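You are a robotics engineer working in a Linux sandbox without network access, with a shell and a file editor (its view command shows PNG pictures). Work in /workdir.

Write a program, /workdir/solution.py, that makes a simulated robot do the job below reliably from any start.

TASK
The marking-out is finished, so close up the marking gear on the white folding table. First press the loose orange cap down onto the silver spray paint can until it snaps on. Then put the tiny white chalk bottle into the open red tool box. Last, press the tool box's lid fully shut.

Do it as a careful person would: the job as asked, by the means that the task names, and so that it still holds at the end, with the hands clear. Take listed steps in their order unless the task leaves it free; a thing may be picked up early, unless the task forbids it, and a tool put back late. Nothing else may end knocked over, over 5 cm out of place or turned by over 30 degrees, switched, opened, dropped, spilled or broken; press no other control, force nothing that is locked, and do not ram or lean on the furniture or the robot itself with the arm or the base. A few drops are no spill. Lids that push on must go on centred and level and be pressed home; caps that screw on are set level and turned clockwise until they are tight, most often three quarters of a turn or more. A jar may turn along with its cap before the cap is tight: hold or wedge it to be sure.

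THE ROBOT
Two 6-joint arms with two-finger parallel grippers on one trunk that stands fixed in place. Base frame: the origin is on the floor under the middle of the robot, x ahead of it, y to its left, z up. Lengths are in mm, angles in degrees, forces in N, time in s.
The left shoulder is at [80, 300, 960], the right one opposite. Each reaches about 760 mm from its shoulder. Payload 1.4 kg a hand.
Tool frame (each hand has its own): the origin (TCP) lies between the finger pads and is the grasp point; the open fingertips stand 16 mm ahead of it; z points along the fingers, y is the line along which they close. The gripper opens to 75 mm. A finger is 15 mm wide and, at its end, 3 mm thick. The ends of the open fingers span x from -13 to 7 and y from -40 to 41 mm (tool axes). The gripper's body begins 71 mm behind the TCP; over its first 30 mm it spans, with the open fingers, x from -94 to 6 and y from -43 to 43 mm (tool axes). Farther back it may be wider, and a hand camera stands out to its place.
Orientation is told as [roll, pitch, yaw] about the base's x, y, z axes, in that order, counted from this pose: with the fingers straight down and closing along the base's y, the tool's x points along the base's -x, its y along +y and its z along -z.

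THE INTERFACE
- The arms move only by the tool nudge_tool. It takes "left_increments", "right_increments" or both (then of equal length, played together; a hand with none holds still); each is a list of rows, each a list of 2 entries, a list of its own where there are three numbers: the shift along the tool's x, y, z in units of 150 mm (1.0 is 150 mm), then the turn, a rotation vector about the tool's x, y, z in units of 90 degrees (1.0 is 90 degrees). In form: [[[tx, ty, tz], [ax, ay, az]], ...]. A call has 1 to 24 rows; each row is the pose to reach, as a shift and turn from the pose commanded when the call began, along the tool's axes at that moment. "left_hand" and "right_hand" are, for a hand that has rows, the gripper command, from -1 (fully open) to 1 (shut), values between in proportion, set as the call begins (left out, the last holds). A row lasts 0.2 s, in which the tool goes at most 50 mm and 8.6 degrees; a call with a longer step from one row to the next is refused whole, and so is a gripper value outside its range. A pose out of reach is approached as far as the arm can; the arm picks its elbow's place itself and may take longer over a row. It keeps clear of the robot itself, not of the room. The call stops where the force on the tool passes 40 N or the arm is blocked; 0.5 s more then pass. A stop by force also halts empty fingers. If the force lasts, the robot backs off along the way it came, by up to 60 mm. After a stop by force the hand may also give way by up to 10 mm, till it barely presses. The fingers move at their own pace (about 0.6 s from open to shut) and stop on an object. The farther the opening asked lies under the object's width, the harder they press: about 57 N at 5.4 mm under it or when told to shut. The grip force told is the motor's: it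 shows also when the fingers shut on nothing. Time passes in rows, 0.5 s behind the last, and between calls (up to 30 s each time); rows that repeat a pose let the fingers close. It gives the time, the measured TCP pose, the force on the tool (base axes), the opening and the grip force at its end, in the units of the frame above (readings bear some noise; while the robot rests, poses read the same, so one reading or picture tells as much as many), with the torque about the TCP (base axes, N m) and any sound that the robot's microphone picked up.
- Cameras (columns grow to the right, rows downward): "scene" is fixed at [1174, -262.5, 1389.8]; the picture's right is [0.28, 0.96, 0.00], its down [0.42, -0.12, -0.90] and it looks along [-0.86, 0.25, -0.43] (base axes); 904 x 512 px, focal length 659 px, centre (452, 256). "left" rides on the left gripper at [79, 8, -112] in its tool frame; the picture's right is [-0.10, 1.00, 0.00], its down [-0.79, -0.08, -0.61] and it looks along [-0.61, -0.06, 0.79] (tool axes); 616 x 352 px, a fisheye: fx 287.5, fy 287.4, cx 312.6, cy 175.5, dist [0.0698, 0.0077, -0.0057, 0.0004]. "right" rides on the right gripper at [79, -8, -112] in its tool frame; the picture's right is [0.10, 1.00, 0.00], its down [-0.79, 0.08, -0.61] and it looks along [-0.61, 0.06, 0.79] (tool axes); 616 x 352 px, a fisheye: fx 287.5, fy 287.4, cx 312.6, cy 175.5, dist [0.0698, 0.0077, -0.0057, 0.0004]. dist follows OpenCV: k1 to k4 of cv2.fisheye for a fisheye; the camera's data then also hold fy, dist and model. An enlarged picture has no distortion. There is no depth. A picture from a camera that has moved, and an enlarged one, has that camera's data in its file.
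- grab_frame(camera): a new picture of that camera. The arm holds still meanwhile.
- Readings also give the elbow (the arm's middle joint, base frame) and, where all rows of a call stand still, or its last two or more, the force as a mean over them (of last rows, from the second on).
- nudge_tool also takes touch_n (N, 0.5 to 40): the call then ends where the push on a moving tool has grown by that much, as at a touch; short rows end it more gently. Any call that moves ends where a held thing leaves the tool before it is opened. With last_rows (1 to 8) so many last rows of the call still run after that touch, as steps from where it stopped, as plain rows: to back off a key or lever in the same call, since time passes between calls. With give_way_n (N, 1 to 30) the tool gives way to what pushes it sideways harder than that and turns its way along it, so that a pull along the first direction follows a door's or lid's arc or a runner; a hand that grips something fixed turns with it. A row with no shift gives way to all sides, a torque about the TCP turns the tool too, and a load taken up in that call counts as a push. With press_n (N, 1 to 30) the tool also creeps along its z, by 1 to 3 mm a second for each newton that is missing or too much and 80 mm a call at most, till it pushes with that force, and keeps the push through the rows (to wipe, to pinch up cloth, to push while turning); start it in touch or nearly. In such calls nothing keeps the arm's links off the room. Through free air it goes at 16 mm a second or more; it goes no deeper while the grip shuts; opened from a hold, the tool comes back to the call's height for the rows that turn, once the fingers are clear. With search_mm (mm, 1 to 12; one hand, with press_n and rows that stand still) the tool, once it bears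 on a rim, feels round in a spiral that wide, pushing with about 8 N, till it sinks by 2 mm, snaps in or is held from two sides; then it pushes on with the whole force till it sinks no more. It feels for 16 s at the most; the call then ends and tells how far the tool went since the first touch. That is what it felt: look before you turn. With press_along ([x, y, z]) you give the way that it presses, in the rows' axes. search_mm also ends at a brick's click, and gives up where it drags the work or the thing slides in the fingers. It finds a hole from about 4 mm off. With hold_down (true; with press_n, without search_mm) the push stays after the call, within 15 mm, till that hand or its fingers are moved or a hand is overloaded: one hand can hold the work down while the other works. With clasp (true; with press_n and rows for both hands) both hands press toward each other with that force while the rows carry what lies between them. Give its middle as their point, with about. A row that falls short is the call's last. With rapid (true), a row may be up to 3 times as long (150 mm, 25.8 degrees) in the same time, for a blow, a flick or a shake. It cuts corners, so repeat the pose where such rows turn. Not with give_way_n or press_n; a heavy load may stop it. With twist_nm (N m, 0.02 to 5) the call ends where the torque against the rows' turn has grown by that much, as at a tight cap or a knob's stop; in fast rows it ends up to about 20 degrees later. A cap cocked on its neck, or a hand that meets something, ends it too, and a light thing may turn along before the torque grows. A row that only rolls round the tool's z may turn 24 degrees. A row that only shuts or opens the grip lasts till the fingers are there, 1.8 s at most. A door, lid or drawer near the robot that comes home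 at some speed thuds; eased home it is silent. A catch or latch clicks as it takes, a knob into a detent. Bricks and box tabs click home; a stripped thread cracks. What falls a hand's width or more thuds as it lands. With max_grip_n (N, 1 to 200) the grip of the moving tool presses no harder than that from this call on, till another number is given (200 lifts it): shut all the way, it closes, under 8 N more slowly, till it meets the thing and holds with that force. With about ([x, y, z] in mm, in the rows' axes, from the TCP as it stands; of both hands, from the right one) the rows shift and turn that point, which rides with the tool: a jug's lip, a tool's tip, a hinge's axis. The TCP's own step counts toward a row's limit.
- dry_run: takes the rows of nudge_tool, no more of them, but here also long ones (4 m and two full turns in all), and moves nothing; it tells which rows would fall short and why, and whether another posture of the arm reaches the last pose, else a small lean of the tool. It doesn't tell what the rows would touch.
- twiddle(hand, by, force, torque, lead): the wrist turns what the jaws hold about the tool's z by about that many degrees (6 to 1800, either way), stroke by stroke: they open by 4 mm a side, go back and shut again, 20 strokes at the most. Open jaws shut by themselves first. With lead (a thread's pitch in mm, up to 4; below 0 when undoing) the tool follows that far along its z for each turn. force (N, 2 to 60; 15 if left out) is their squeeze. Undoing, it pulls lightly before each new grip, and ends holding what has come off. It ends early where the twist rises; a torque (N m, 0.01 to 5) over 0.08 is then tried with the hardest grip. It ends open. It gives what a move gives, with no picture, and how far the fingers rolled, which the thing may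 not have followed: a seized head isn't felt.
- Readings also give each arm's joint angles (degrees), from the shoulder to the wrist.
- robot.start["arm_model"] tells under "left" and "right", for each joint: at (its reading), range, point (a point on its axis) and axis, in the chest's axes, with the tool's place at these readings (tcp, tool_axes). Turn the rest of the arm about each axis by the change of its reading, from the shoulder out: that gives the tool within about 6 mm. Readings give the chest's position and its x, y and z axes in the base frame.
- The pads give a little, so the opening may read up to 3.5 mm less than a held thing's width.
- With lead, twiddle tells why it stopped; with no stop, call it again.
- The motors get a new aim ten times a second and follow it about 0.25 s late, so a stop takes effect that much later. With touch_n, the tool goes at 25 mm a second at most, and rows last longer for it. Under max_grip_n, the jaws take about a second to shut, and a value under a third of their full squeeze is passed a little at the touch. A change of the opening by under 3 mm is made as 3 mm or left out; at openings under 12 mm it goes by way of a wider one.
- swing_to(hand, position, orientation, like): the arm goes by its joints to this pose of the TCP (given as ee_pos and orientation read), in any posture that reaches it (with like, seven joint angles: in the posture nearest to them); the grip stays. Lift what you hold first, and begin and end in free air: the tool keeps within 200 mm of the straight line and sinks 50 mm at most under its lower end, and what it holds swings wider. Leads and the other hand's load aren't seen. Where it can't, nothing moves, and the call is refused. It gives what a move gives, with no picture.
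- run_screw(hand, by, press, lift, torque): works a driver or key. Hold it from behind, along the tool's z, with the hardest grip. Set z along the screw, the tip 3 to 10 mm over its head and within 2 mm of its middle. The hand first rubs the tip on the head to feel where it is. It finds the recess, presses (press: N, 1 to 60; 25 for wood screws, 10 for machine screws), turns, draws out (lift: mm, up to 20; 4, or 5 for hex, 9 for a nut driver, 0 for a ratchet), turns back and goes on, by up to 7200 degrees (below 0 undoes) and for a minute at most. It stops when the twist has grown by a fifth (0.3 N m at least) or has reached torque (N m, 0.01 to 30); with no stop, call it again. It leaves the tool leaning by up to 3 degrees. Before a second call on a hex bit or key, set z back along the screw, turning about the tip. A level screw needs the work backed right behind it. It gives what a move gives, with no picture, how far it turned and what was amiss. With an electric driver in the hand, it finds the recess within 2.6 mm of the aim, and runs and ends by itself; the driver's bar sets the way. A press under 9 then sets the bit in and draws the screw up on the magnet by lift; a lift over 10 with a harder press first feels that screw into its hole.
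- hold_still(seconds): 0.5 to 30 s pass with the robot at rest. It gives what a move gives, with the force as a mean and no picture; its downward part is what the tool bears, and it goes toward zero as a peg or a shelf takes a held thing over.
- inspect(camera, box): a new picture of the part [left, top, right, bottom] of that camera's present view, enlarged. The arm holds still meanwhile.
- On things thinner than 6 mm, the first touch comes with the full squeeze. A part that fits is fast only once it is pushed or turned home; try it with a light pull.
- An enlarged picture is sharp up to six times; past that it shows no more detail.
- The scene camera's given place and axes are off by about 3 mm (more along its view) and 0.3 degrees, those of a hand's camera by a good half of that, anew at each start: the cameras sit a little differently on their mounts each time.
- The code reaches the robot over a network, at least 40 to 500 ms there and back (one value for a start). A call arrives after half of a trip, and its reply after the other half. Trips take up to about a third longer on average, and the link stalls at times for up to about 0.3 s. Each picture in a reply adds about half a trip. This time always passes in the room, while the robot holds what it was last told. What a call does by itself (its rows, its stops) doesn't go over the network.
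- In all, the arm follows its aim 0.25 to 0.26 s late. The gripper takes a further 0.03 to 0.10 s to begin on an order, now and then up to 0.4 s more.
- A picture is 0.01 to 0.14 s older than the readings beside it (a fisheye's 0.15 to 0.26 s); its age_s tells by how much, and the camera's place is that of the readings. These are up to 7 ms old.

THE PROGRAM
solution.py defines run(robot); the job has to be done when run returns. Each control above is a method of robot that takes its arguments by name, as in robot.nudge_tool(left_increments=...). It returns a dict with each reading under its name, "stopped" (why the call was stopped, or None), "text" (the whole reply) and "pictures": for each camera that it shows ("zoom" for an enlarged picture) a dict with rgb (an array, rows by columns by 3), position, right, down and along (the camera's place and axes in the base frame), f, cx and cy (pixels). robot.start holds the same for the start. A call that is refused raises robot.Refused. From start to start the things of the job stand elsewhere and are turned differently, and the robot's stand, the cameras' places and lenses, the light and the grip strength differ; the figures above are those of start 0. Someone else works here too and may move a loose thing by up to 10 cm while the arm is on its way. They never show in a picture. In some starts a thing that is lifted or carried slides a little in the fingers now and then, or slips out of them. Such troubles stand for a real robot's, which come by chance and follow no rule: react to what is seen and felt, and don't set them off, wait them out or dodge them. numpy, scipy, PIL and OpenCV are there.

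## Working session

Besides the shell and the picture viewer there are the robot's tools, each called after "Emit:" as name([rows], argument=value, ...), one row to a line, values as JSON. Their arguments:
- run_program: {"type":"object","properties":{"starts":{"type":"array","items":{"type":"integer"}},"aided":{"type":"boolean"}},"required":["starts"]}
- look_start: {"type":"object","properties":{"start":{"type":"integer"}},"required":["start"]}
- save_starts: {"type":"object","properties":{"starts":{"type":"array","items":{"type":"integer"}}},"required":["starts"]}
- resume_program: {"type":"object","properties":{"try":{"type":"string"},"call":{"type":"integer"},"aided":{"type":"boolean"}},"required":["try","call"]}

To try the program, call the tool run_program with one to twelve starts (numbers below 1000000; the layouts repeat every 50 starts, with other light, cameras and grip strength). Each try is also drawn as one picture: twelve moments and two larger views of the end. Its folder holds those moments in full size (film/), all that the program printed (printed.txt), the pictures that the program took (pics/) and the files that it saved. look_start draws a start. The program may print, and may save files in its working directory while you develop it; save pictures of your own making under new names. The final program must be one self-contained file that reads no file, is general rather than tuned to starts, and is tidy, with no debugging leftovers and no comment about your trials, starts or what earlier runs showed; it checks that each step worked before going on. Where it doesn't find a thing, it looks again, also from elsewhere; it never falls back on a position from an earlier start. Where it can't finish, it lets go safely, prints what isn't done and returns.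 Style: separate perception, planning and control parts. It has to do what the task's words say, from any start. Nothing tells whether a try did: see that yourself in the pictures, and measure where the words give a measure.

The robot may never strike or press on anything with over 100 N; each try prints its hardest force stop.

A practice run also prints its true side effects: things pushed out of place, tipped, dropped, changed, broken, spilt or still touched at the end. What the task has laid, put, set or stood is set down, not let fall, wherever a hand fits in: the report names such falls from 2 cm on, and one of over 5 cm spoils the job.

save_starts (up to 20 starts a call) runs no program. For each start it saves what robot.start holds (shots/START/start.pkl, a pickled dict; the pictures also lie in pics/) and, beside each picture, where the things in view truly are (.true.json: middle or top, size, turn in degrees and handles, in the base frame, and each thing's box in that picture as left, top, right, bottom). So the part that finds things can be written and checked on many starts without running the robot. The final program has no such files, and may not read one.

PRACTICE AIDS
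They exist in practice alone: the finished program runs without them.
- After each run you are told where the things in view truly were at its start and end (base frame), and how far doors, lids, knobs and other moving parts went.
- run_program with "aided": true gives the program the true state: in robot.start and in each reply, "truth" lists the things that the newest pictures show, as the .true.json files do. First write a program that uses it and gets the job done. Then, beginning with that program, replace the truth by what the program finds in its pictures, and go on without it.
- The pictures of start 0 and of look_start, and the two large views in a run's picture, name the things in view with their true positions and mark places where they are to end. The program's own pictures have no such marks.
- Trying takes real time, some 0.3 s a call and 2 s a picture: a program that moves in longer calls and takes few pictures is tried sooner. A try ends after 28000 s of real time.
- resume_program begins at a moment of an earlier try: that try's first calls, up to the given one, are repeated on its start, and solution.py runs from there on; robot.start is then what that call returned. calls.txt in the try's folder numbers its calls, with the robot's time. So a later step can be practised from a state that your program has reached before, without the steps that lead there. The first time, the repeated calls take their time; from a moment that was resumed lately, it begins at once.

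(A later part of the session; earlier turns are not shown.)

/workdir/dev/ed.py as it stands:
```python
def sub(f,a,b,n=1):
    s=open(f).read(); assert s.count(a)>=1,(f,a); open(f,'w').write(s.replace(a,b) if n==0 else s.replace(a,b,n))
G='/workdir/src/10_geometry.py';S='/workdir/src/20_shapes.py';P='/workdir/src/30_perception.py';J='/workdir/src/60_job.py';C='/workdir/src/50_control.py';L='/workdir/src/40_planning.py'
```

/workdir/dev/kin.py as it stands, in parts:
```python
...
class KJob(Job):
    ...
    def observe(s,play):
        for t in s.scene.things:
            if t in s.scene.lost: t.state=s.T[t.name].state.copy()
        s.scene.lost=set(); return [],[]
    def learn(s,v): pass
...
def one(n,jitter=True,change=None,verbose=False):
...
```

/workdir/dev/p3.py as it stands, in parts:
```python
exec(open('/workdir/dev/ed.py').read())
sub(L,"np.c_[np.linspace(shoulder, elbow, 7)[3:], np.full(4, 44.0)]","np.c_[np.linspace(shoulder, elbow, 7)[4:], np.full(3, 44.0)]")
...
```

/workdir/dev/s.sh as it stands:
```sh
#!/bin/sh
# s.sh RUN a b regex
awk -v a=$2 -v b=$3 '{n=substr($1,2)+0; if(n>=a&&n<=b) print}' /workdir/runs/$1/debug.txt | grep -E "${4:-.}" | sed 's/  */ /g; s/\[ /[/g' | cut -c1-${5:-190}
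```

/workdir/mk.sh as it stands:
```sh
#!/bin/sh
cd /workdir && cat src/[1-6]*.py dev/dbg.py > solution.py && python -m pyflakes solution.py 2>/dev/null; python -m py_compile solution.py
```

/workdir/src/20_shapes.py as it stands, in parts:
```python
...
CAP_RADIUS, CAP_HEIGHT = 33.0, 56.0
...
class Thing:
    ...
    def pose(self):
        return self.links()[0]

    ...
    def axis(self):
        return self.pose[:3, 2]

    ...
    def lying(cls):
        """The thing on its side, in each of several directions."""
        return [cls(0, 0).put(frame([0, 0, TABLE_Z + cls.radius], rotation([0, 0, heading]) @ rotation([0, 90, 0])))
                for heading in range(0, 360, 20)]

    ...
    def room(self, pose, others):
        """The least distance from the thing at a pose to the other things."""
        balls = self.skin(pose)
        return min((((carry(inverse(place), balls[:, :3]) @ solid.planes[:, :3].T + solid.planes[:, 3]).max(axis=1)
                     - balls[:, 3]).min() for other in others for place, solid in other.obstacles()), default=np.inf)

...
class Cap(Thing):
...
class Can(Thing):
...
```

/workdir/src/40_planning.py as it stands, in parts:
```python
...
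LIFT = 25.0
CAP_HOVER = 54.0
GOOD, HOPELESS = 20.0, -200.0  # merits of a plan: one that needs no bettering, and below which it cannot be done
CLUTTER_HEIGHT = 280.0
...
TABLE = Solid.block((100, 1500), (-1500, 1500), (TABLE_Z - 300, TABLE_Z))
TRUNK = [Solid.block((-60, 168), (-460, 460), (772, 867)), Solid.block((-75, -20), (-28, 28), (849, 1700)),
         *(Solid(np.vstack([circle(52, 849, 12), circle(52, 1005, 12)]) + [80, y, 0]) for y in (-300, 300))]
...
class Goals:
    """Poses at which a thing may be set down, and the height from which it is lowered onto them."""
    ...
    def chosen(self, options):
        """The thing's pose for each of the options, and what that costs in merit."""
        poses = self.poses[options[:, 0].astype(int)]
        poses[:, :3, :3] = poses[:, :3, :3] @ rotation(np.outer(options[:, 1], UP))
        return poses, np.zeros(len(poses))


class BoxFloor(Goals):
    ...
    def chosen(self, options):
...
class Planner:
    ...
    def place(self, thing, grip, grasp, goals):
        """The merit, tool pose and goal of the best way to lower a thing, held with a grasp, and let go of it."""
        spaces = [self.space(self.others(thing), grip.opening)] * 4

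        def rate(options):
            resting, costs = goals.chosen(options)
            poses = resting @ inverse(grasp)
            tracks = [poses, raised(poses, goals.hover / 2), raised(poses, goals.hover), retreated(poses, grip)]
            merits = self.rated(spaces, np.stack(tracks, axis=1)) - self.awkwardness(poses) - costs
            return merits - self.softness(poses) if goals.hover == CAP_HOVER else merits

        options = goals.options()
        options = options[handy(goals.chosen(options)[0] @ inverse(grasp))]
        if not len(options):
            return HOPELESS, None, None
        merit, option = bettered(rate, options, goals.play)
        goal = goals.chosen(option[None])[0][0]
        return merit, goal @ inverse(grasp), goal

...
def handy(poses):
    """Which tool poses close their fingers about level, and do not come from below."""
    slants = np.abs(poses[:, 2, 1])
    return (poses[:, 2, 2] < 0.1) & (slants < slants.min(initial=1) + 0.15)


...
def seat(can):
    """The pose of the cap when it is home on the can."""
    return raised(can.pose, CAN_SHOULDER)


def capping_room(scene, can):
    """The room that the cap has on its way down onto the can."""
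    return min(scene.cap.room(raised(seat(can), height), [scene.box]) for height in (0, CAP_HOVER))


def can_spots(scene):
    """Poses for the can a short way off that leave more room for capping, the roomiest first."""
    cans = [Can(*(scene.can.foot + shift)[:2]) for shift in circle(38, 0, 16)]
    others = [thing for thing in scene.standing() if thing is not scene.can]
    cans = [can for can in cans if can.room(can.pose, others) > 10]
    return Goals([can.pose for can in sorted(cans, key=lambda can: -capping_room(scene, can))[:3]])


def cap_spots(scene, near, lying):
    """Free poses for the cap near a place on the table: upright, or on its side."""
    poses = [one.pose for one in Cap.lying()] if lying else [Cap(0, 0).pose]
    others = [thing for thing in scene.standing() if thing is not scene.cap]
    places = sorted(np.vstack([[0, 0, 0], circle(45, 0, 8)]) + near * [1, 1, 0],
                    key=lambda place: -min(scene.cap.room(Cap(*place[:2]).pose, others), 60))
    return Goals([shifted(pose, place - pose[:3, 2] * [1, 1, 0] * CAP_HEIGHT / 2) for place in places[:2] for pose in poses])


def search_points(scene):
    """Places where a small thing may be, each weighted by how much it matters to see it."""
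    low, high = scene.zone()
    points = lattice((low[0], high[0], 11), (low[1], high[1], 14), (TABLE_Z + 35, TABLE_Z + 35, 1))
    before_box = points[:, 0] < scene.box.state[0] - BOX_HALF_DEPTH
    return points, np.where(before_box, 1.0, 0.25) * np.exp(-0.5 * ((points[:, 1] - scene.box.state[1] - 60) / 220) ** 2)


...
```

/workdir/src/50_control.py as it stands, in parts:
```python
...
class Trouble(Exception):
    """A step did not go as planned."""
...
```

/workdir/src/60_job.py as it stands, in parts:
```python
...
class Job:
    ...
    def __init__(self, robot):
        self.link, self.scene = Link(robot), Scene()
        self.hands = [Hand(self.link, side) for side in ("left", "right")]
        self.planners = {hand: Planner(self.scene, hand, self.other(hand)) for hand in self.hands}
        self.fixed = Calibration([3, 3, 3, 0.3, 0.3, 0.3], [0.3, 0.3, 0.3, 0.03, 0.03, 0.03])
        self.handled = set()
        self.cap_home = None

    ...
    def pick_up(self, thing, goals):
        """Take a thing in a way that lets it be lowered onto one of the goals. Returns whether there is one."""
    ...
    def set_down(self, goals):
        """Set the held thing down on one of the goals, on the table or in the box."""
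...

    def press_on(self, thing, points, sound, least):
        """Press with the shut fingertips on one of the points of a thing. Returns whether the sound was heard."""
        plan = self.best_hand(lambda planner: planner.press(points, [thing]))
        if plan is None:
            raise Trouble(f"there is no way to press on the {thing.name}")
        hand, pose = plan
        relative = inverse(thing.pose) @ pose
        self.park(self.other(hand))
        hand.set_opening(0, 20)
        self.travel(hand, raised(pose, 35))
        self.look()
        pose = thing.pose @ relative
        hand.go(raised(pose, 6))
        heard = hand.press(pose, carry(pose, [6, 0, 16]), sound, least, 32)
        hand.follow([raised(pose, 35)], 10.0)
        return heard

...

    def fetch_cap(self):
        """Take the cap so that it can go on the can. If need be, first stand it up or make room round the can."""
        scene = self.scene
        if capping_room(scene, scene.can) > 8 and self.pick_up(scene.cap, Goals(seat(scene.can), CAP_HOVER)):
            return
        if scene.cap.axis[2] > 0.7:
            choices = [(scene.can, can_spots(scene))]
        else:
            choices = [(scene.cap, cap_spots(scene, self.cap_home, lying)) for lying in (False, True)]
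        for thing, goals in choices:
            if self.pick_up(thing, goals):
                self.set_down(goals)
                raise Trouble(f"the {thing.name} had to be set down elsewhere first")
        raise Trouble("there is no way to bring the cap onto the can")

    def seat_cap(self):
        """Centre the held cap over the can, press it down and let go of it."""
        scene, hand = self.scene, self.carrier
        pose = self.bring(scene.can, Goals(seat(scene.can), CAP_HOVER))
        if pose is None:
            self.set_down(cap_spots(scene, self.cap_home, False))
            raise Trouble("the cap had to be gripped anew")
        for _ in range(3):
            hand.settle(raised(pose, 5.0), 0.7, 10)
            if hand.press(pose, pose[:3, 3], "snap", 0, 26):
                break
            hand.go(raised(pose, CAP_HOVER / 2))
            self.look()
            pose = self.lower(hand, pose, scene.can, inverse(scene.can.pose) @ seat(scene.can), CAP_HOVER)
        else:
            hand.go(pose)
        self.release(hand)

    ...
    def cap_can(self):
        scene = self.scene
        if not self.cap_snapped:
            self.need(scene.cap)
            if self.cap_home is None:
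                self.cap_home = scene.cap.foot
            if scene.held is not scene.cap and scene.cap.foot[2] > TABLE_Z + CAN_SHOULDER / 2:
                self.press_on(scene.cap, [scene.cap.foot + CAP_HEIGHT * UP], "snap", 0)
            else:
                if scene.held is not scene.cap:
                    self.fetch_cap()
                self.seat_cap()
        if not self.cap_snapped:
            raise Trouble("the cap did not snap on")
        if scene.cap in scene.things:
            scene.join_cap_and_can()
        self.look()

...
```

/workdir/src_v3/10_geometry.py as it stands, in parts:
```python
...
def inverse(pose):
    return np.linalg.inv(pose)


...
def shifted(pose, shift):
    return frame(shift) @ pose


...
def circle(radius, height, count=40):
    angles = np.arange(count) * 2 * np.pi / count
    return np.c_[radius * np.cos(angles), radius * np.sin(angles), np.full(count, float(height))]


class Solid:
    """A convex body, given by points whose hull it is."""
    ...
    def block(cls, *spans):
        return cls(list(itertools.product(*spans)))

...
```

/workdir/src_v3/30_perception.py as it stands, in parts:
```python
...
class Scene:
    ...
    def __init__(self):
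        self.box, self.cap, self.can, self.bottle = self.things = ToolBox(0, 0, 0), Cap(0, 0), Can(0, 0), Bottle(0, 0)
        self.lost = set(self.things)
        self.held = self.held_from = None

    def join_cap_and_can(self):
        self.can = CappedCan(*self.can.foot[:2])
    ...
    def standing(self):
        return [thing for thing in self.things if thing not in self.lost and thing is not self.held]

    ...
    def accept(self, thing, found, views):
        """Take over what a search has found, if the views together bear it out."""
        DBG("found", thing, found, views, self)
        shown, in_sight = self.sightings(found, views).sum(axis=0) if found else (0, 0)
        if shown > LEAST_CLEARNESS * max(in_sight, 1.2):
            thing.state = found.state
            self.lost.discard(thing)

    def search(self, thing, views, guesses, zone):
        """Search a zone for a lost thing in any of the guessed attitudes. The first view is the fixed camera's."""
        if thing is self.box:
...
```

```bash
cd /workdir && cat > /tmp/ed3.py <<'E'
exec(open('/workdir/dev/ed.py').read())
def cut(s,a,b,new):
    i=s.index(a); j=s.index(b,i); return s[:i]+new+s[j:]
s=open(L).read()
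s=cut(s,'def can_spots','def cap_spots','''def can_spots(scene, near):
    """The roomiest places for capping the can that are only a short way from a place on the table."""
    cans = [Can(*(near + shift)[:2]) for shift in circle(38, 0, 16)]
    others = [thing for thing in scene.standing() if thing is not scene.can]
    cans = [can for can in cans if can.room(can.pose, others) > 10 and capping_room(scene, can) > CAPPING_ROOM + 4]
    return Goals([can.pose for can in sorted(cans, key=lambda can: -capping_room(scene, can))[:3]])


''')
s=s.replace('CAP_HOVER = 54.0\n','CAP_HOVER, CAPPING_ROOM = 54.0, 8.0\n')
s=s.replace('''        options = goals.options()
        options = options[handy(goals.chosen(options)[0] @ inverse(grasp))]
        if not len(options):''','''        options = goals.options()
        options = options[handy(goals.chosen(options)[0] @ inverse(grasp))] if len(options) else options
        if not len(options):''')
open(L,'w').write(s)
s=open(J).read()
s=cut(s,'    def fetch_cap','    def seat_cap','''    def fetch_cap(self):
        """Take the cap so that it can go on the can. If need be, first stand it up or make room round the can."""
        scene = self.scene
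        for _ in range(4):
            if capping_room(scene, scene.can) > CAPPING_ROOM and self.pick_up(scene.cap, Goals(seat(scene.can), CAP_HOVER)):
                return
            near = self.homes.setdefault(scene.cap, scene.cap.foot)
            choices = [(scene.cap, cap_spots(scene, near, lying)) for lying in (False, True)]
            if scene.cap.axis[2] > 0.7:
                choices[1:] = []
                choices.insert(0, (scene.can, can_spots(scene, self.homes.setdefault(scene.can, scene.can.foot))))
            goals = next((goals for thing, goals in choices if self.pick_up(thing, goals)), None)
            if goals is None:
                break
            self.set_down(goals)
        raise Trouble("there is no way to bring the cap onto the can")

''')
s=s.replace('''            if self.cap_home is None:
                self.cap_home = scene.cap.foot
''','''            self.homes.setdefault(scene.cap, scene.cap.foot)
''')
s=s.replace('''            near = self.homes.setdefault(scene.cap, scene.cap.foot)
            choices = [(scene.cap, cap_spots(scene, near, lying))''','''            choices = [(scene.cap, cap_spots(scene, self.homes[scene.cap], lying))''')
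s=s.replace('self.cap_home = None','self.homes = {}').replace('self.cap_home','self.homes[scene.cap]')
open(J,'w').write(s)
E
python /tmp/ed3.py && OMP_NUM_THREADS=1 timeout 550 python -c "
import sys; sys.path.insert(0,'dev')
from kin import *
for n in (2,): one(n,verbose=n>0)"
```

```text
Traceback (most recent call last):
  File "<string>", line 4, in <module>
    for n in (2,): one(n,verbose=n>0)
                   ~~~^^^^^^^^^^^^^^^
  File "/workdir/dev/kin.py", line 54, in one
    try: devlib.run(rb)
         ~~~~~~~~~~^^^^
  File "src", line 2003, in run
  File "src", line 1968, in persist
  File "src", line 1896, in cap_can
  File "src", line 1859, in fetch_cap
  File "src", line 1859, in <genexpr>
  File "src", line 1765, in pick_up
  File "src", line 1748, in best_hand
  File "src", line 1327, in transfer
  File "src", line 1314, in place
  File "src", line 1142, in options
ValueError: operands could not be broadcast together with remapped shapes [original->remapped]: (2,2)  and requested shape (1,2)
```

```bash
cd /workdir && cat > /tmp/ed4.py <<'E'
exec(open('/workdir/dev/ed.py').read())
def cut(s,a,b,new):
    i=s.index(a); j=s.index(b,i); return s[:i]+new+s[j:]
s=open(L).read()
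s=cut(s,'def can_spots','def search_points','''def can_spots(scene):
    """The roomiest places for capping the can that are only a short way from where it stood."""
    cans = [Can(*(scene.homes[scene.can] + shift)[:2]) for shift in circle(38, 0, 16)]
    others = [thing for thing in scene.standing() if thing is not scene.can]
    cans = [can for can in cans if can.room(can.pose, others) > 10 and capping_room(scene, can) > CAPPING_ROOM + 4]
    return Goals([can.pose for can in sorted(cans, key=lambda can: -capping_room(scene, can))[:3]])


def cap_spots(scene, lying=False):
    """Free places for the cap near where it stood: upright, or on its side."""
    poses = [one.pose for one in Cap.lying()] if lying else [Cap(0, 0).pose]
    others = [thing for thing in scene.standing() if thing is not scene.cap]
    places = sorted(np.vstack([[0, 0, 0], circle(45, 0, 8)]) + scene.homes[scene.cap] * [1, 1, 0],
                    key=lambda place: -min(scene.cap.room(Cap(*place[:2]).pose, others), 60))
    return Goals([shifted(pose, place - pose[:3, 2] * [1, 1, 0] * CAP_HEIGHT / 2)
                  for place in places[:2] for pose in poses])


''')
s=s.replace('''        options = options[handy(goals.chosen(options)[0] @ inverse(grasp))] if len(options) else options''','''        options = options[handy(goals.chosen(options)[0] @ inverse(grasp))]''')
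open(L,'w').write(s)
s=open(J).read()
s=cut(s,'    def fetch_cap','    def seat_cap','''    def fetch_cap(self):
        """Take the cap so that it can go on the can. If need be, first stand it up or make room round the can."""
        scene = self.scene
        for _ in range(4):
            roomy = capping_room(scene, scene.can) > CAPPING_ROOM
            if roomy and self.pick_up(scene.cap, Goals(seat(scene.can), CAP_HOVER)):
                return
            if scene.cap.axis[2] > 0.7:
                moved = self.move(scene.can, can_spots(scene)) or self.move(scene.cap, cap_spots(scene))
            else:
                moved = self.move(scene.cap, cap_spots(scene)) or self.move(scene.cap, cap_spots(scene, lying=True))
            if not moved:
                break
        raise Trouble("there is no way to bring the cap onto the can")

''')
s=s.replace('''            self.homes.setdefault(scene.cap, scene.cap.foot)
''','')
s=s.replace('''        self.homes = {}
''','').replace('cap_spots(scene, self.homes[scene.cap], False)','cap_spots(scene)')
s=s.replace('''    def press_on(self''','''    def move(self, thing, goals):
        """Take a thing and set it down on one of the goals. Returns whether there is a way to."""
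        taken = len(goals.poses) > 0 and self.pick_up(thing, goals)
        if taken:
            self.set_down(goals)
        return taken

    def press_on(self''')
open(J,'w').write(s)
sub(P,'''        self.held = self.held_from = None
''','''        self.held = self.held_from = None
        self.homes = {}
''')
sub(P,'''            self.lost.discard(thing)

    def search''','''            self.lost.discard(thing)
            self.homes.setdefault(thing, thing.foot)

    def search''')
sub('/workdir/dev/kin.py','''t.state=s.T[t.name].state.copy()
''','''t.state=s.T[t.name].state.copy(); s.scene.homes.setdefault(t,t.foot)
''')
E
python /tmp/ed4.py && OMP_NUM_THREADS=1 timeout 550 python -c "
import sys; sys.path.insert(0,'dev')
from kin import *
for n in (2,): one(n,verbose=n>0)"
```

```text
2 21s rows 530 l14/h38 r12/h38 P20(z0,t0) l22/h135 r22/h135 P25(z0,t0) l-200/h38 r-200/h38 l28/h135 r27/h135 P28(z0,t0) l6/h38 r-4/h38 P6(z166,t0) l-200/h42 r-200/h42 l13/h68 r1/h68 P17(z24,t22) l-784 r-805 l-236 r25 l32 r33 [(0.1, 9, 'l', [200, 140, 1010]), (0.5, 34, 'r', [200, -140, 1010]), (0.0, 7, 'r', [260, -325, 1065]), (0.1, 17, 'l', [257, 38, 847]), (0.0, 7, 'l', [228, 15, 803]), (0.1, 15, 'l', [288, 56, 915]), (0.1, 7, 'l', [304, 42, 899]), (0.0, 7, 'l', [265, 45, 929]), (0.0, 1, 'l', [307, 56, 900]), (0.3, 28, 'l', [233, 1, 846]), (0.2, 16, 'l', [307, 56, 999]), (0.3, 23, 'l', [326, -109, 834]), (7.4, 52, 'l', [576, 14, 856]), (0.2, 24, 'l', [260, 325, 1065]), (0.1, 17, 'r', [312, -142, 968]), (0.0, 12, 'r', [636, -159, 972]), (0.0, 15, 'r', [260, -325, 1065])]
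```

```bash
cd /workdir && cat > /tmp/ed5.py <<'E'
exec(open('/workdir/dev/ed.py').read())
def cut(s,a,b,new):
    i=s.index(a); j=s.index(b,i); return s[:i]+new+s[j:]
s=open(L).read()
s=cut(s,'def cap_spots','def search_points','''def cap_spots(scene, lying=False):
    """The roomiest places for the cap near where it stood, upright or on its side."""
    def room(place):
        return min(scene.cap.room(Cap(*place[:2]).pose, others), place[0] - TRUNK_FRONT - CAP_RADIUS, 60)

    poses = [one.pose for one in Cap.lying()] if lying else [Cap(0, 0).pose]
    others = [thing for thing in scene.standing() if thing is not scene.cap]
    places = np.vstack([[0, 0, 0], circle(50, 0, 8), circle(110, 0, 12)]) + scene.homes[scene.cap] * [1, 1, 0]
    return Goals([shifted(pose, place - pose[:3, 2] * [1, 1, 0] * CAP_HEIGHT / 2)
                  for place in sorted(places, key=room, reverse=True)[:2] for pose in poses])


''')
s=s.replace('TRUNK = [Solid.block((-60, 168),','TRUNK_FRONT = 168.0\nTRUNK = [Solid.block((-60, TRUNK_FRONT),')
open(L,'w').write(s)
E
python /tmp/ed5.py && OMP_NUM_THREADS=1 timeout 550 python -c "
import sys; sys.path.insert(0,'dev')
from kin import *
for n in (2,): one(n,verbose=n>0)
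for n in (1,4,7,22): one(n)"; ./mk.sh
```

```text
2 21s rows 518 l14/h38 r12/h38 P23(z0,t0) l22/h135 r22/h135 P25(z0,t0) l29/h38 r-200/h38 P29(z166,t0) l-200/h42 r-200/h42 l13/h68 r1/h68 P17(z24,t22) l-784 r-805 l-236 r25 l32 r33 [(0.1, 9, 'l', [200, 140, 1010]), (0.5, 34, 'r', [200, -140, 1010]), (0.0, 7, 'r', [260, -325, 1065]), (0.1, 17, 'l', [257, 38, 847]), (0.3, 29, 'l', [264, 160, 803]), (0.5, 13, 'l', [288, 56, 915]), (0.1, 7, 'l', [304, 42, 899]), (0.2, 11, 'l', [260, 214, 823]), (0.2, 27, 'l', [310, 41, 999]), (1.9, 34, 'l', [326, -109, 834]), (7.6, 54, 'l', [576, 14, 856]), (0.2, 24, 'l', [260, 325, 1065]), (0.1, 17, 'r', [312, -142, 968]), (0.0, 12, 'r', [636, -159, 972]), (0.0, 15, 'r', [260, -325, 1065])]
1 7s rows 339 l18/h38 r26/h38 P26(z166,t0) l23/h42 r21/h42 P24(z5,t0) l-238 r23 l36 r36 []
4 6s rows 289 l31/h38 r31/h38 P31(z166,t0) l22/h42 r27/h42 P28(z5,t0) l-230 r34 l34 r37 []
7 8s rows 295 l18/h38 r21/h38 P33(z166,t0) l26/h42 r28/h42 P25(z5,t0) l30 r32 l34 r36 []
22 7s rows 323 l18/h38 r-200/h38 P29(z166,t0) l24/h42 r25/h42 P31(z5,t0) l26 r31 l36 r38 []
```

Emit:
run_program(starts=[9,2], aided=true)

```text
start 9: the program ran to its end; ended at 319 s after 180 calls; force stops 0; side effects: marking can tipped; marking can on the floor; marking can was pushed out of place; marking can/cap is still touched; marking can was dropped, not set down; picture: runs/025_start9/film.png
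truly, at the start (base frame, mm): marking paint can middle [443.0, 15.0, 842.0], turned -1.0 degrees; chalk bottle middle [397.0, -60.0, 777.0], turned -163.0 degrees; tool box middle [666.0, -36.0, 801.0], turned 83.0 degrees; tool box lid middle [492.0, -16.0, 957.0], turned to 105.0 degrees (shut 0.0, open 105.0); delivery note middle [520.0, 340.0, 740.0], its own corners [[446.0, 181.0, 740.0], [652.0, 225.0, 740.0], [594.0, 499.0, 740.0], [388.0, 455.0, 740.0]], 100% lying open; marking paint cap middle [360.0, 100.0, 768.0], turned 0.0 degrees; white screw carton middle [572.0, -515.0, 875.0], turned -4.0 degrees; travel mug lid middle [700.0, 465.0, 938.0], turned 0.0 degrees; travel mug middle [700.0, 465.0, 833.0], turned 0.0 degrees
truly, at the end (base frame, mm): chalk bottle middle [397.0, -60.0, 777.0], turned -163.0 degrees; tool box middle [666.0, -36.0, 801.0], turned 83.0 degrees; tool box lid middle [492.0, -16.0, 957.0], turned to 105.0 degrees (shut 0.0, open 105.0); marking paint cap middle [247.0, 333.0, 1056.0], turned -36.0 degrees; delivery note middle [520.0, 340.0, 740.0], its own corners [[446.0, 181.0, 740.0], [652.0, 225.0, 740.0], [594.0, 499.0, 740.0], [388.0, 455.0, 740.0]], 100% lying open; white screw carton middle [572.0, -515.0, 875.0], turned -4.0 degrees
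truly, parts that move: tool box lid turns from 0 (shut) to 105 (open) degrees: 105 at the start, 105 to 105 on the way, 105 at the end
cap_can: the left hand is held up by something
cap_can: the cap is not where it was
cap_can: the can is not where it was
cap_can: not found: can
cap_can: not found: can
cap_can: not found: can
Stopped: it went wrong too often. Not done: press the cap onto the can; put the chalk bottle into the tool box; press the lid shut.

start 2: the program ran to its end; ended at 303 s after 140 calls; force stops 0; side effects: marking can was pushed out of place; marking can is still touched; marking can/cap is still touched; picture: runs/025_start2/film.png
truly, at the start (base frame, mm): marking paint can middle [345.0, 56.0, 842.0], turned -84.0 degrees; chalk bottle middle [392.0, -140.0, 777.0], turned -44.0 degrees; tool box middle [568.0, -98.0, 801.0], turned 91.0 degrees; tool box lid middle [393.0, -101.0, 957.0], turned to 105.0 degrees (shut 0.0, open 105.0); delivery note middle [420.0, 290.0, 740.0], its own corners [[346.0, 131.0, 740.0], [552.0, 175.0, 740.0], [494.0, 449.0, 740.0], [288.0, 405.0, 740.0]], 100% lying open; travel mug lid middle [600.0, 415.0, 938.0], turned 0.0 degrees; travel mug middle [600.0, 415.0, 833.0], turned 0.0 degrees; marking paint cap middle [260.0, 50.0, 768.0], turned 0.0 degrees; screw box middle [530.0, -510.0, 775.0], turned -4.0 degrees; screw box middle [412.0, -510.0, 775.0], turned -4.0 degrees; site radio volume dial middle [814.0, -267.0, 838.0], turned to 0.0 degrees (shut 0.0, open 120.0); white screw carton middle [472.0, -565.0, 875.0], turned -4.0 degrees; site radio middle [850.0, -197.0, 782.0], turned 0.0 degrees; folding plan table middle [578.0, 617.0, 370.0], turned 0.0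 degrees; mobile phone middle [830.0, -20.0, 744.0], turned 75.0 degrees; site radio tuning dial middle [886.0, -267.0, 838.0], turned to 0.0 degrees (shut 0.0, open 180.0)
truly, at the end (base frame, mm): marking paint can middle [244.0, 326.0, 1000.0], turned -98.0 degrees; chalk bottle middle [392.0, -140.0, 777.0], turned -44.0 degrees; tool box middle [568.0, -98.0, 801.0], turned 91.0 degrees; tool box lid middle [394.0, -100.0, 957.0], turned to 105.0 degrees (shut 0.0, open 105.0); marking paint cap middle [269.0, -321.0, 1058.0], turned 59.0 degrees; delivery note middle [420.0, 290.0, 740.0], its own corners [[346.0, 131.0, 740.0], [552.0, 175.0, 740.0], [494.0, 449.0, 740.0], [288.0, 405.0, 740.0]], 100% lying open; screw box middle [412.0, -510.0, 775.0], turned -4.0 degrees; travel mug lid middle [600.0, 415.0, 938.0], turned 0.0 degrees; white screw carton middle [472.0, -565.0, 875.0], turned -4.0 degrees; travel mug middle [600.0, 415.0, 833.0], turned 0.0 degrees; screw box middle [530.0, -510.0, 775.0], turned -4.0 degrees
truly, parts that move: tool box lid turns from 0 (shut) to 105 (open) degrees: 105 at the start, 103.2 to 105 on the way, 105 at the end; site radio volume dial turns from 0 (shut) to 120 (open) degrees: 0 at the start, 0 to 0 on the way, 0 at the end; site radio tuning dial turns from 0 (shut) to 180 (open) degrees: 0 at the start, 0 to 0 on the way, 0 at the end; orange carton back flap turns from 0 (shut) to 200 (open) degrees: 118 at the start, 118 to 118 on the way, 118 at the end
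cap_can: the left hand is held up by something
cap_can: the left hand has no free way
cap_can: the left hand has no free way
cap_can: the left hand has no free way
cap_can: the left hand has no free way
cap_can: the left hand has no free way
Stopped: it went wrong too often. Not done: press the cap onto the can; put the chalk bottle into the tool box; press the lid shut.
```

```bash
cd /workdir && dev/s.sh 025_start9 0 110 'plan|place|EVENT|grip|found|joint|held|press|relative' 200
```

```text
[0 4s] found tool box [678. -46.6 173.5 105. ] err [12. -10.6 0. ] 0.76(0.5) 0.70(0.2) 0.41(0.2) 2/0.3! 13/5.4! 8/12.2!
[9 10s] found cap [368.6 90. 740. 0. 0. ] err [8.6 -10. 0. ] 0.97(1.0) 1.04(1.0) 0.85(0.6)
[9 20s] found can [451.1 3.1 740. 0. 0. ] err [8.1 -11.9 0.5] 0.56(0.9) 0.46(0.6) 0.49(1.0)
[9 29s] found bottle [404.3 -71.6 740. 0. 0. ] err [7.3 -11.6 0.5] 0.51(0.9) 0.40(1.0) 0.56(1.0)
[9 30s] plan left [30.1] Grip(height=135, shallow=0, opening=75.0, force=40, back=60, up=0) [450.9 1.7 875. ] z[0.94, -0.08, -0.34]
[9 31s] plan right [28.7] Grip(height=135, shallow=0, opening=75.0, force=40, back=60, up=0) [450.9 1.7 875. ] z[0.94, 0.0, -0.34]
[12 31s] grip left_hand -1.0 75.0 0.2 [194.0, 240.8, 1013.7]
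[28 33s] grip left_hand 1.0 65.0 36.3 [452.5, 15.2, 870.4]
[32 35s] held can [403.8 13.3 739.8 1.3 8.4] err [10.8 -11.1 -1.8] 0.39(0.3)
[32 35s] joint can [412.2 14.5 739.7 2.5 1.5] err [6.9 -11.9 -0.9] 0.54(0.6) 0.59(0.2) 0.45(0.6)
[32 35s] place 31.4 [[1. 0.3 0. 416. ]
[37 36s] held can [397. -2.9 742.4 1.5 4.1] err [7.3 -14.5 -2.4] 0.57(0.2)
[37 37s] joint can [398.4 -3.2 742.7 0.8 2.9] err [6.5 -13.7 -1.9] 0.58(0.5) 0.56(0.2) 0.49(0.6)
[45 38s] held can [405.4 2.7 739.4 2.8 2.4] err [6.7 -13.3 -2.3] 0.54(0.2)
[45 38s] joint can [405.6 3.1 740.3 2.9 2.3] err [6.7 -13.2 -1.4] 0.53(0.5) 0.54(0.2) 0.52(0.6)
[53 40s] held can [90.1 143. 938. 2.6 69.5] err [5.1 -10.6 -9.2] 0.25(0.4)
[53 44s] plan left [-200.0] Grip(height=38, shallow=0, opening=75.0, force=40, back=60, up=0) None
[53 48s] plan right [-200.0] Grip(height=38, shallow=0, opening=75.0, force=40, back=60, up=0) None
[53 48s] plan left [-200.0] Grip(height=135, shallow=0, opening=75.0, force=40, back=60, up=0) None
[53 48s] plan right [-200.0] Grip(height=135, shallow=0, opening=75.0, force=40, back=60, up=0) None
[53 49s] plan left [36.0] Grip(height=38, shallow=0, opening=75.0, force=40, back=60, up=0) [363.6 88.5 778. ] z[0.35, -0.24, -0.91]
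[53 49s] plan right [35.7] Grip(height=38, shallow=0, opening=75.0, force=40, back=60, up=0) [363.6 88.5 778. ] z[0.27, 0.32, -0.91]
[56 49s] EVENT thud None
[56 49s] grip left_hand -1.0 74.8 0.1 [200.7, 151.1, 1007.9]
[57 49s] EVENT thud None
[61 60s] found cap [449.4 66.4 740. 0. 0. ] err [7.4 -14.6 0. ] 1.02(1.0) 0.00(0.0) 1.05(1.0)
[61 62s] held can [264.7 166.9 742.9 25.9 34. ] err [242.1 -178.2 785.2] -0.04(0.2)
[64 63s] held can [261.1 168.2 740.3 25.8 34.7] err [239.4 -176.8 781.9] -0.04(0.3)
[72 65s] held can [78.3 138.7 947.7 -0.9 64.4] err [92.7 -163.1 959. ] -0.03(0.4)
[72 68s] plan left [-200.0] Grip(height=38, shallow=0, opening=75.0, force=40, back=60, up=0) None
[72 70s] plan right [-200.0] Grip(height=38, shallow=0, opening=75.0, force=40, back=60, up=0) None
[72 70s] plan left [-200.0] Grip(height=135, shallow=0, opening=75.0, force=40, back=60, up=0) None
[72 70s] plan right [-200.0] Grip(height=135, shallow=0, opening=75.0, force=40, back=60, up=0) None
[72 71s] plan left [33.7] Grip(height=38, shallow=0, opening=75.0, force=40, back=60, up=0) [449.2 67. 778. ] z[0.61, -0.35, -0.71]
[72 71s] plan right [32.0] Grip(height=38, shallow=0, opening=75.0, force=40, back=60, up=0) [449.2 67. 778. ] z[0.69, 0.32, -0.64]
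[75 71s] grip left_hand -1.0 74.8 0.1 [193.7, 152.1, 1007.6]
[80 72s] held can [354.5 118.4 704.9 10.2 18.5] err [308.9 -202.4 767.5] -0.05(0.3)
[85 73s] held can [382.9 107.2 679.3 12.5 20.6] err [340.7 -217.6 739.8] -0.03(0.3)
[88 73s] grip left_hand 1.0 65.4 36.3 [450.7, 79.1, 774.9]
[92 79s] found can [327.8 159.1 678. 12.3 20.1] err [284.8 -165.4 738.9] 0.04(0.8) -0.00(0.2) 0.09(0.6)
[92 79s] held cap [429.9 79.2 753.7 -0.5 -1.1] err [6.4 -13.5 0.7] 0.88(0.7)
[92 80s] joint cap [430.2 79.3 753. -0.9 -1.2] err [6.6 -13.3 -0. ] 0.87(0.7) 0.88(0.7) 0.91(0.7)
[92 80s] relative err [-330. 205.1 -739. ] true off [345. -210. 748.]
[95 81s] held cap [429.9 79.4 753.5 -0.8 -1.1] err [7.3 -14.2 0.5] 0.89(0.7)
[95 81s] joint cap [430.2 79.3 753.1 -1. -1.2] err [7.6 -14.2 0. ] 0.90(0.7) 0.89(0.7) 0.93(0.7)
[95 81s] relative err [-329. 204.1 -738.9] true off [344. -209. 748.]
[101 88s] found can [382.5 -307.8 740. 0. 0. ] err [304.5 -610.8 809.5] 0.25(0.6) 0.00(0.0) -0.01(1.0)
[101 88s] held cap [261.1 245.4 1025.2 21.2 16.4] err [10.8 -12.6 -1.8] 0.87(0.7)
[101 88s] joint cap [256.4 244.2 1028. 20.7 16.2] err [6.1 -13.6 1.1] 0.96(0.9) 0.88(0.7) 0.91(0.6)
[101 88s] relative err [-330.5 204.8 -737.8] true off [180. -55. 1019.]
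[107 96s] found can [251.7 -184. 740. 0. 0. ] err [173.7 -487. 809.5] 0.12(0.5) 0.16(1.0) -0.00(0.3)
[107 96s] held cap [183.6 147.3 1027. 11.4 23.7] err [6.8 -12. 2.1] 0.89(0.7)
[107 96s] joint cap [182.6 146.4 1026.4 11.5 23.4] err [5.6 -13. 1.6] 0.81(0.9) 0.88(0.7) 0.96(0.4)
[107 96s] relative err [-331. 205.3 -737.4] true off [110. -149. 1017.]
```

View /workdir/runs/025_start9/film.png

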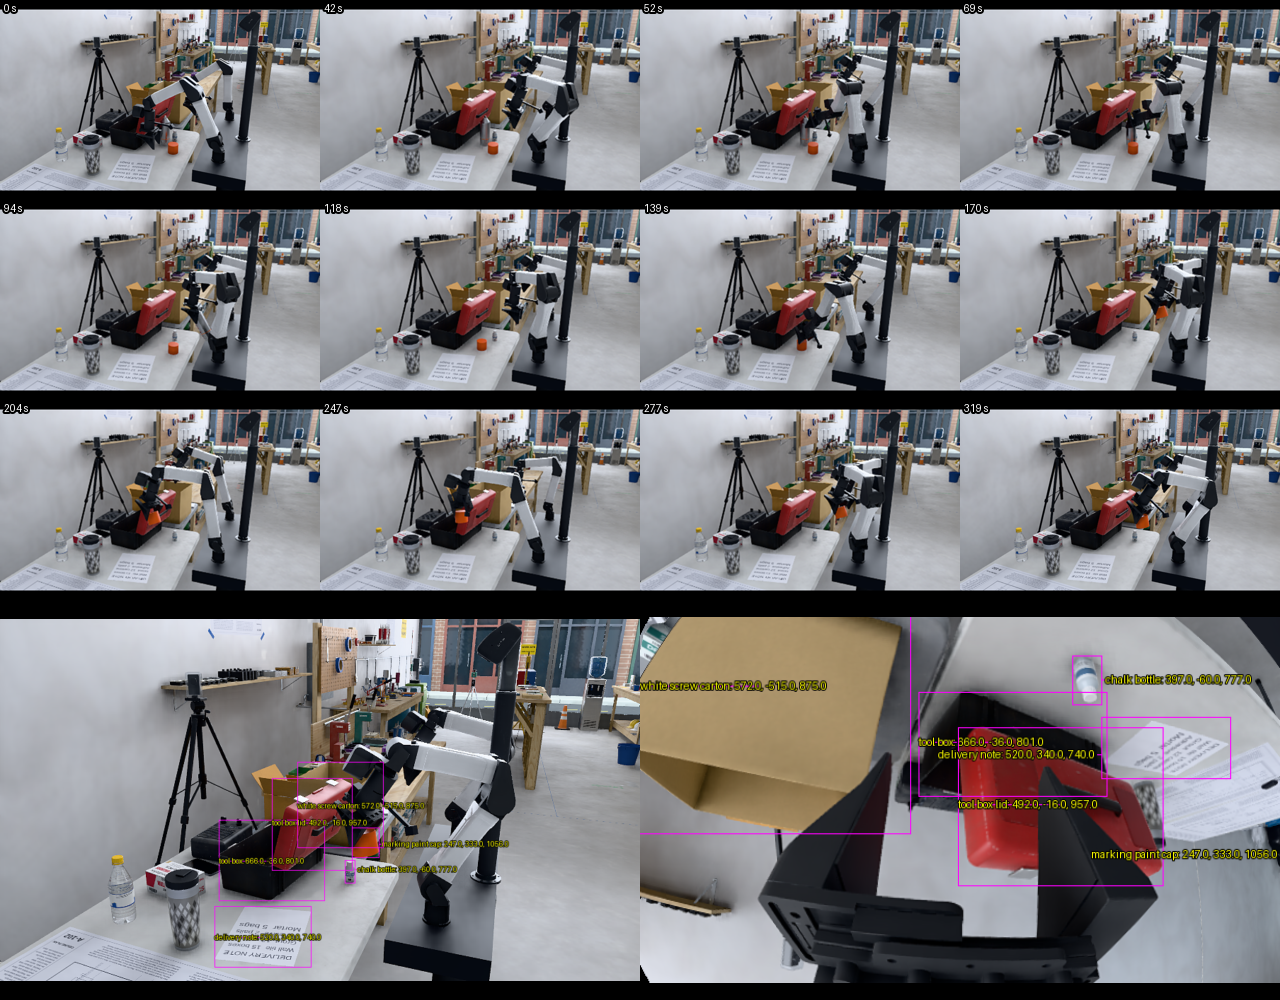

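```bash
cd /workdir && cat dev/tr.py | head -30; python dev/tr.py 025_start9 left 26 49 can | cut -c1-200; dev/s.sh 025_start2 0 110 'plan|place|EVENT|grip|found|joint|press|relative' 170
```

```text
import sys; sys.path.insert(0,'/workdir')
from devlib import *
import glob
run=sorted(glob.glob(f'/workdir/runs/{sys.argv[1]}*'))[0]
st,log=pickle.load(open(run+'/log.pkl','rb'))
side=sys.argv[2]; a,b=int(sys.argv[3]),int(sys.argv[4])
names=sys.argv[5:] 
for i,(n,ar,r) in enumerate(log[a-1:b],a):
    T={t['name']:t for t in r.get('truth',[]) or []}
    s=f"{i} {n[:6]} "
    k=side+'_increments'
    if k in ar: s+=f"{ar[k][0]} {np.array(ar[k][1][0])*150} {np.array(ar[k][1][1])*90} "
    if 'left_ee_pos' in r: s+=f"-> {np.array(r[side+'_ee_pos'])} {np.array(r[side+'_orientation'])} F{np.array(r[side+'_ft_force'])} w{r[side+'_grip_width']} t{r['clock']} {r.get('heard') or ''} {r.get('stopped') or ''}"
    for nm in names:
        for kk in T:
            if kk.endswith(nm): s+=f" {nm}{np.array(T[kk]['centre'])}"
    print(s)
26 nudge_ 5 [-3.3  2.5 33.8] [-0.2 -0.4 -0.5] -> [449.6  17.  870.3] [ -5.6 -69.    0.7] F[-3.9  2.5  1.9] w75.0 t56.1   can[443.  15. 842.]
27 nudge_ 1 [-0.3 -1.1  2.3] [ 0.1 -0.1 -0. ] -> [451.7  14.8 870.6] [ -6.  -69.1   1.1] F[-4.8  3.6  2.5] w75.0 t56.9   can[443.  15. 842.]
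28 nudge_ 1 [0 0 0] [0 0 0] -> [452.5  15.2 870.4] [ -5.9 -69.1   1. ] F[-2.8  3.   0.4] w65.0 t58.1   can[443.  15. 843.]
29 nudge_ 5 [ -3.8   0.4 -39.5] [-0.3  0.2  0. ] -> [416.7  20.2 871.9] [ -2.4 -67.2  -2.9] F[ 3.6 -1.8 -6.4] w64.8 t59.6   can[408.  22. 843.]
30 inspec  can[408.  22. 843.]
31 grab_f  can[408.  22. 843.]
32 grab_f  can[408.  22. 843.]
33 nudge_ 3 [ -9.  -18.9  -5.2] [15.1  1.   4.3] -> [408.2   7.  873.4] [ -3.4 -64.7 -16.6] F[ 3.8 -4.5 -6.9] w64.8 t62.6   can[399.  10. 844.]
34 nudge_ 2 [-20.8  -3.   -1.1] [ 0.9 -3.4 -1.3] -> [407.2   7.1 876.8] [ -4.5 -64.8 -16.6] F[ 3.1 -3.2 -6.6] w64.8 t63.6   can[397.   9. 847.]
35 inspec  can[397.   9. 847.]
36 grab_f  can[397.   9. 847.]
37 grab_f  can[397.   9. 847.]
38 nudge_ 6 [30.4  6.3  4.3] [-1.9  4.4  2.8] -> [407.3   6.1 872.8] [ -2.2 -64.5 -18.7] F[-3.4  4.7 -3.1] w64.8 t67.1   can[398.   9. 844.]
39 nudge_ 1 [-14.   -0.6   3.5] [-0.5 -2.7 -0.8] -> [411.5   6.4 873. ] [ -1.4 -65.  -18.5] F[-2.1  1.5  0.9] w64.8 t67.9   can[402.   9. 844.]
40 nudge_ 1 [-12.6  -2.1   0.9] [ 0.3 -2.3 -0.8] -> [412.7   6.6 874.4] [ -1.3 -65.3 -18.6] F[-1.8  1.6 -3.7] w64.8 t68.7   can[403.   9. 845.]
41 nudge_ 1 [-11.2  -2.6   0.7] [ 0.3 -2.  -0.9] -> [416.6   4.1 880.8] [ -2.1 -67.  -17.8] F[-1.   1.5 -0.9] w64.8 t69.5   can[408.   6. 852.]
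42 nudge_ 3 [43.1  9.3 -8.6] [-0.4  7.8  3.3] -> [411.5   7.6 872.8] [  0.6 -65.1 -20.6] F[-1.6  1.7 -0.9] w64.8 t70.7   can[403.  11. 844.]
43 inspec  can[403.  11. 844.]
44 grab_f  can[403.  11. 844.]
45 grab_f  can[403.  11. 844.]
46 nudge_ 7 [-114.3   -0.7  -54. ] [ 1.3 -7.5 -1.9] -> [400.2  18.  961. ] [ -0.2 -66.8 -20.7] F[ 2.2 -0.8 -7.6] w64.8 t74.4   can[392.  21. 931.]
47 nudge_ 12 [  62.    62.5 -239.1] [-16.7  68.3 -15.6] -> [ 205.8  154.7 1003.3] [ 0.8 -5.5  0.8] F[-1.7  1.8 -6.7] w64.8 t77.6   can[184. 154. 981.]
48 nudge_ 1 [ 2.5 -2.7 -3.8] [ 0.8  0.6 -0.2] -> [ 203.   151.9 1003.8] [-0.1 -4.5  1.3] F[-1.3  2.  -8. ] w64.8 t78.3   can[181. 151. 982.]
49 nudge_ -> [ 203.1  151.5 1004.6] [-0.1 -4.6  1.3] F[-1.2  1.7 -6.9] w64.8 t80.5   can[181. 151. 983.]
[0 4s] found tool box [573.8 -102.3 181.2 105. ] err [5.8 -4.3 0. ] 0.98(0.8) 0.69(0.4) 0.00(0.0) 1/0.3! 6/2.5! 0/0.0!
[8 12s] found cap [265.2 44.3 740. 0. 0. ] err [5.2 -5.7 0. ] 1.08(1.0) 1.05(1.0) 1.06(1.0)
[8 21s] found can [347.6 52. 740. 0. 0. ] err [2.6 -4. 0.5] 0.61(0.9) 0.50(0.6) 0.54(0.8)
[8 28s] found bottle [390.1 -141.5 740. 0. 0. ] err [-1.9 -1.5 0.5] 0.58(0.3) 0.38(1.0) 0.60(1.0)
[8 29s] plan left [15.1] Grip(height=38, shallow=0, opening=75.0, force=40, back=60, up=0) [260.5 48.6 778. ] z[0.04, 0.17, -0.98]
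[8 30s] plan right [13.7] Grip(height=38, shallow=0, opening=75.0, force=40, back=60, up=0) [260.5 48.6 778. ] z[0.22, 0.84, -0.5]
[11 30s] grip left_hand -1.0 75.1 0.1 [196.4, 134.2, 1005.4]
[27 32s] grip left_hand 1.0 65.2 40.9 [254.1, 49.1, 776.6]
[31 34s] joint cap [259.2 49.5 751.5 1.4 0.2] err [-0.7 -0.2 0.5] 1.00(0.1) 0.73(0.9) 0.85(0.2)
[31 34s] relative err [-1.1 0.5 -0. ] true off [-85. -7. -63.]
[31 34s] place 24.0 [[-0.5 -0.9 0. 265.2]
[37 36s] joint cap [266.1 153.7 760.1 -0.4 -1. ] err [0.7 -0.1 1.1] 0.95(0.3) 0.86(0.9) 0.99(0.9)
[37 36s] relative err [0.7 0.9 0.6] true off [-80. 98. -55.]
[42 38s] joint cap [265.8 154.2 753.2 0. -0. ] err [0.8 0.2 1.2] 0.98(0.3) 0.84(0.9) 0.98(0.9)
[42 38s] relative err [0.8 1.2 0.7] true off [-80. 98. -62.]
[48 40s] joint cap [264.3 154.5 745.9 -0.1 -0.1] err [0.3 0.5 1.9] 1.00(0.3) 0.84(0.9) 0.96(0.9)
[48 40s] relative err [0.3 1.7 1.4] true off [-81. 98. -70.]
[50 40s] grip left_hand -1.0 75.1 0.0 [259.7, 151.2, 784.5]
[54 43s] plan left [22.6] Grip(height=135, shallow=0, opening=75.0, force=40, back=60, up=0) [345.4 54.8 875. ] z[0.82, -0.07, -0.57]
[54 43s] plan right [22.3] Grip(height=135, shallow=0, opening=75.0, force=40, back=60, up=0) [345.4 54.8 875. ] z[0.81, 0.14, -0.57]
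[55 43s] grip left_hand -1.0 75.1 0.1 [266.4, 154.3, 839.9]
[71 48s] grip left_hand 1.0 65.0 41.1 [339.5, 52.0, 876.1]
[75 49s] joint can [327.3 70.7 739.1 1.3 0.6] err [-0.6 -1.6 -1.4] 0.83(0.2) 0.48(0.4) 0.56(0.6)
[75 49s] place 21.5 [[0.9 0.5 0. 312.5]
[80 51s] joint can [304.3 54.2 761.2 3.7 -2.2] err [-1.5 -1.3 18.5] 0.72(0.1) 0.45(0.4) 0.29(0.7)
[88 52s] joint can [306.5 49.2 757.5 4.9 6. ] err [0.2 -3.5 13.1] 0.85(0.2) 0.44(0.4) 0.25(0.7)
[96 54s] joint can [310.1 48.2 743.8 5.3 5.1] err [1.3 -4.2 -0.6] 0.71(0.3) 0.59(0.4) 0.39(0.8)
[104 59s] plan left [-200.0] Grip(height=38, shallow=0, opening=75.0, force=40, back=60, up=0) None
[104 62s] plan right [-200.0] Grip(height=38, shallow=0, opening=75.0, force=40, back=60, up=0) None
[104 62s] plan left [-200.0] Grip(height=135, shallow=0, opening=75.0, force=40, back=60, up=0) None
[104 62s] plan right [-200.0] Grip(height=135, shallow=0, opening=75.0, force=40, back=60, up=0) None
[104 62s] plan left [32.8] Grip(height=38, shallow=0, opening=75.0, force=40, back=60, up=0) [263.9 153. 778. ] z[0.12, -0.32, -0.94]
[104 63s] plan right [35.0] Grip(height=38, shallow=0, opening=75.0, force=40, back=60, up=0) [263.9 153. 778. ] z[0.11, 0.41, -0.91]
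[107 63s] grip right_hand -1.0 75.1 0.0 [200.2, -227.4, 1009.6]
```

```bash
cd /workdir && grep -h "held bottle" runs/024*/debug.txt | sed 's/  */ /g; s/\[ /[/g' | awk '{print $NF}' | tr '\n' ' '; echo; grep -h "held cap" runs/024*/debug.txt | awk '{print $NF}' | tr '\n' ' '; echo; grep -h "joint bottle" runs/024*/debug.txt | sed 's/.*err//; s/  */ /g; s/\[ /[/g' | cut -d']' -f1 | tr '\n' ' '
```

```text
0.18(0.6) 0.39(0.6) 0.32(0.6) 0.31(0.6) 0.48(0.8) 0.52(0.8) 0.52(0.9) 0.52(0.9) 0.44(0.8) 0.50(0.9) 0.58(0.9) 0.59(0.9) 0.47(0.8) 0.56(0.8) 0.55(0.8) 0.54(0.8) 0.42(0.8) 0.57(0.8) 0.60(0.8) 0.58(0.8) 0.45(0.8) 0.58(0.8) 0.62(0.9) 0.61(0.9) 
0.86(0.8) 0.89(0.8) 0.90(0.8) 0.88(0.8) 0.93(0.8) 0.94(0.8) 0.96(0.8) 0.95(0.8) 0.88(0.8) 0.94(0.8) 0.91(0.8) 0.93(0.8) 0.83(0.7) 0.78(0.7) 0.78(0.7) 0.79(0.7) 0.93(0.8) 0.85(0.7) 0.84(0.8) 0.82(0.8) 0.91(0.7) 0.94(0.7) 0.92(0.8) 0.90(0.8) 
 [6.5 1.4 -1.1  [6. 0.3 -1.4  [5.3 0.4 1.4  [-13.2 -11.9 -1.1  [-17.6 -4.4 -3.2  [-18.8 -8. -2.6  [-19.1 -6.7 -3.4  [-2.3 -2.1 0.6  [-1.9 -0.9 1.1  [-1.3 -1.8 1.   [-1.1 -0.9 -0.1  [0.2 5.8 0.3  [0.7 6. 0.5  [0.5 5.2 1.4  [-0.4 3.8 2.6  [-9.1 -1. 0.8  [-7.7 0.5 0.4  [-7.7 0.9 -1.1  [-6.9 0.1 -0.7  [-11.4 -3. 0.6  [-10.6 -2.7 -2.4  [-9.7 -2.8 -2.   [-9.9 -3.4 -1.9 
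```

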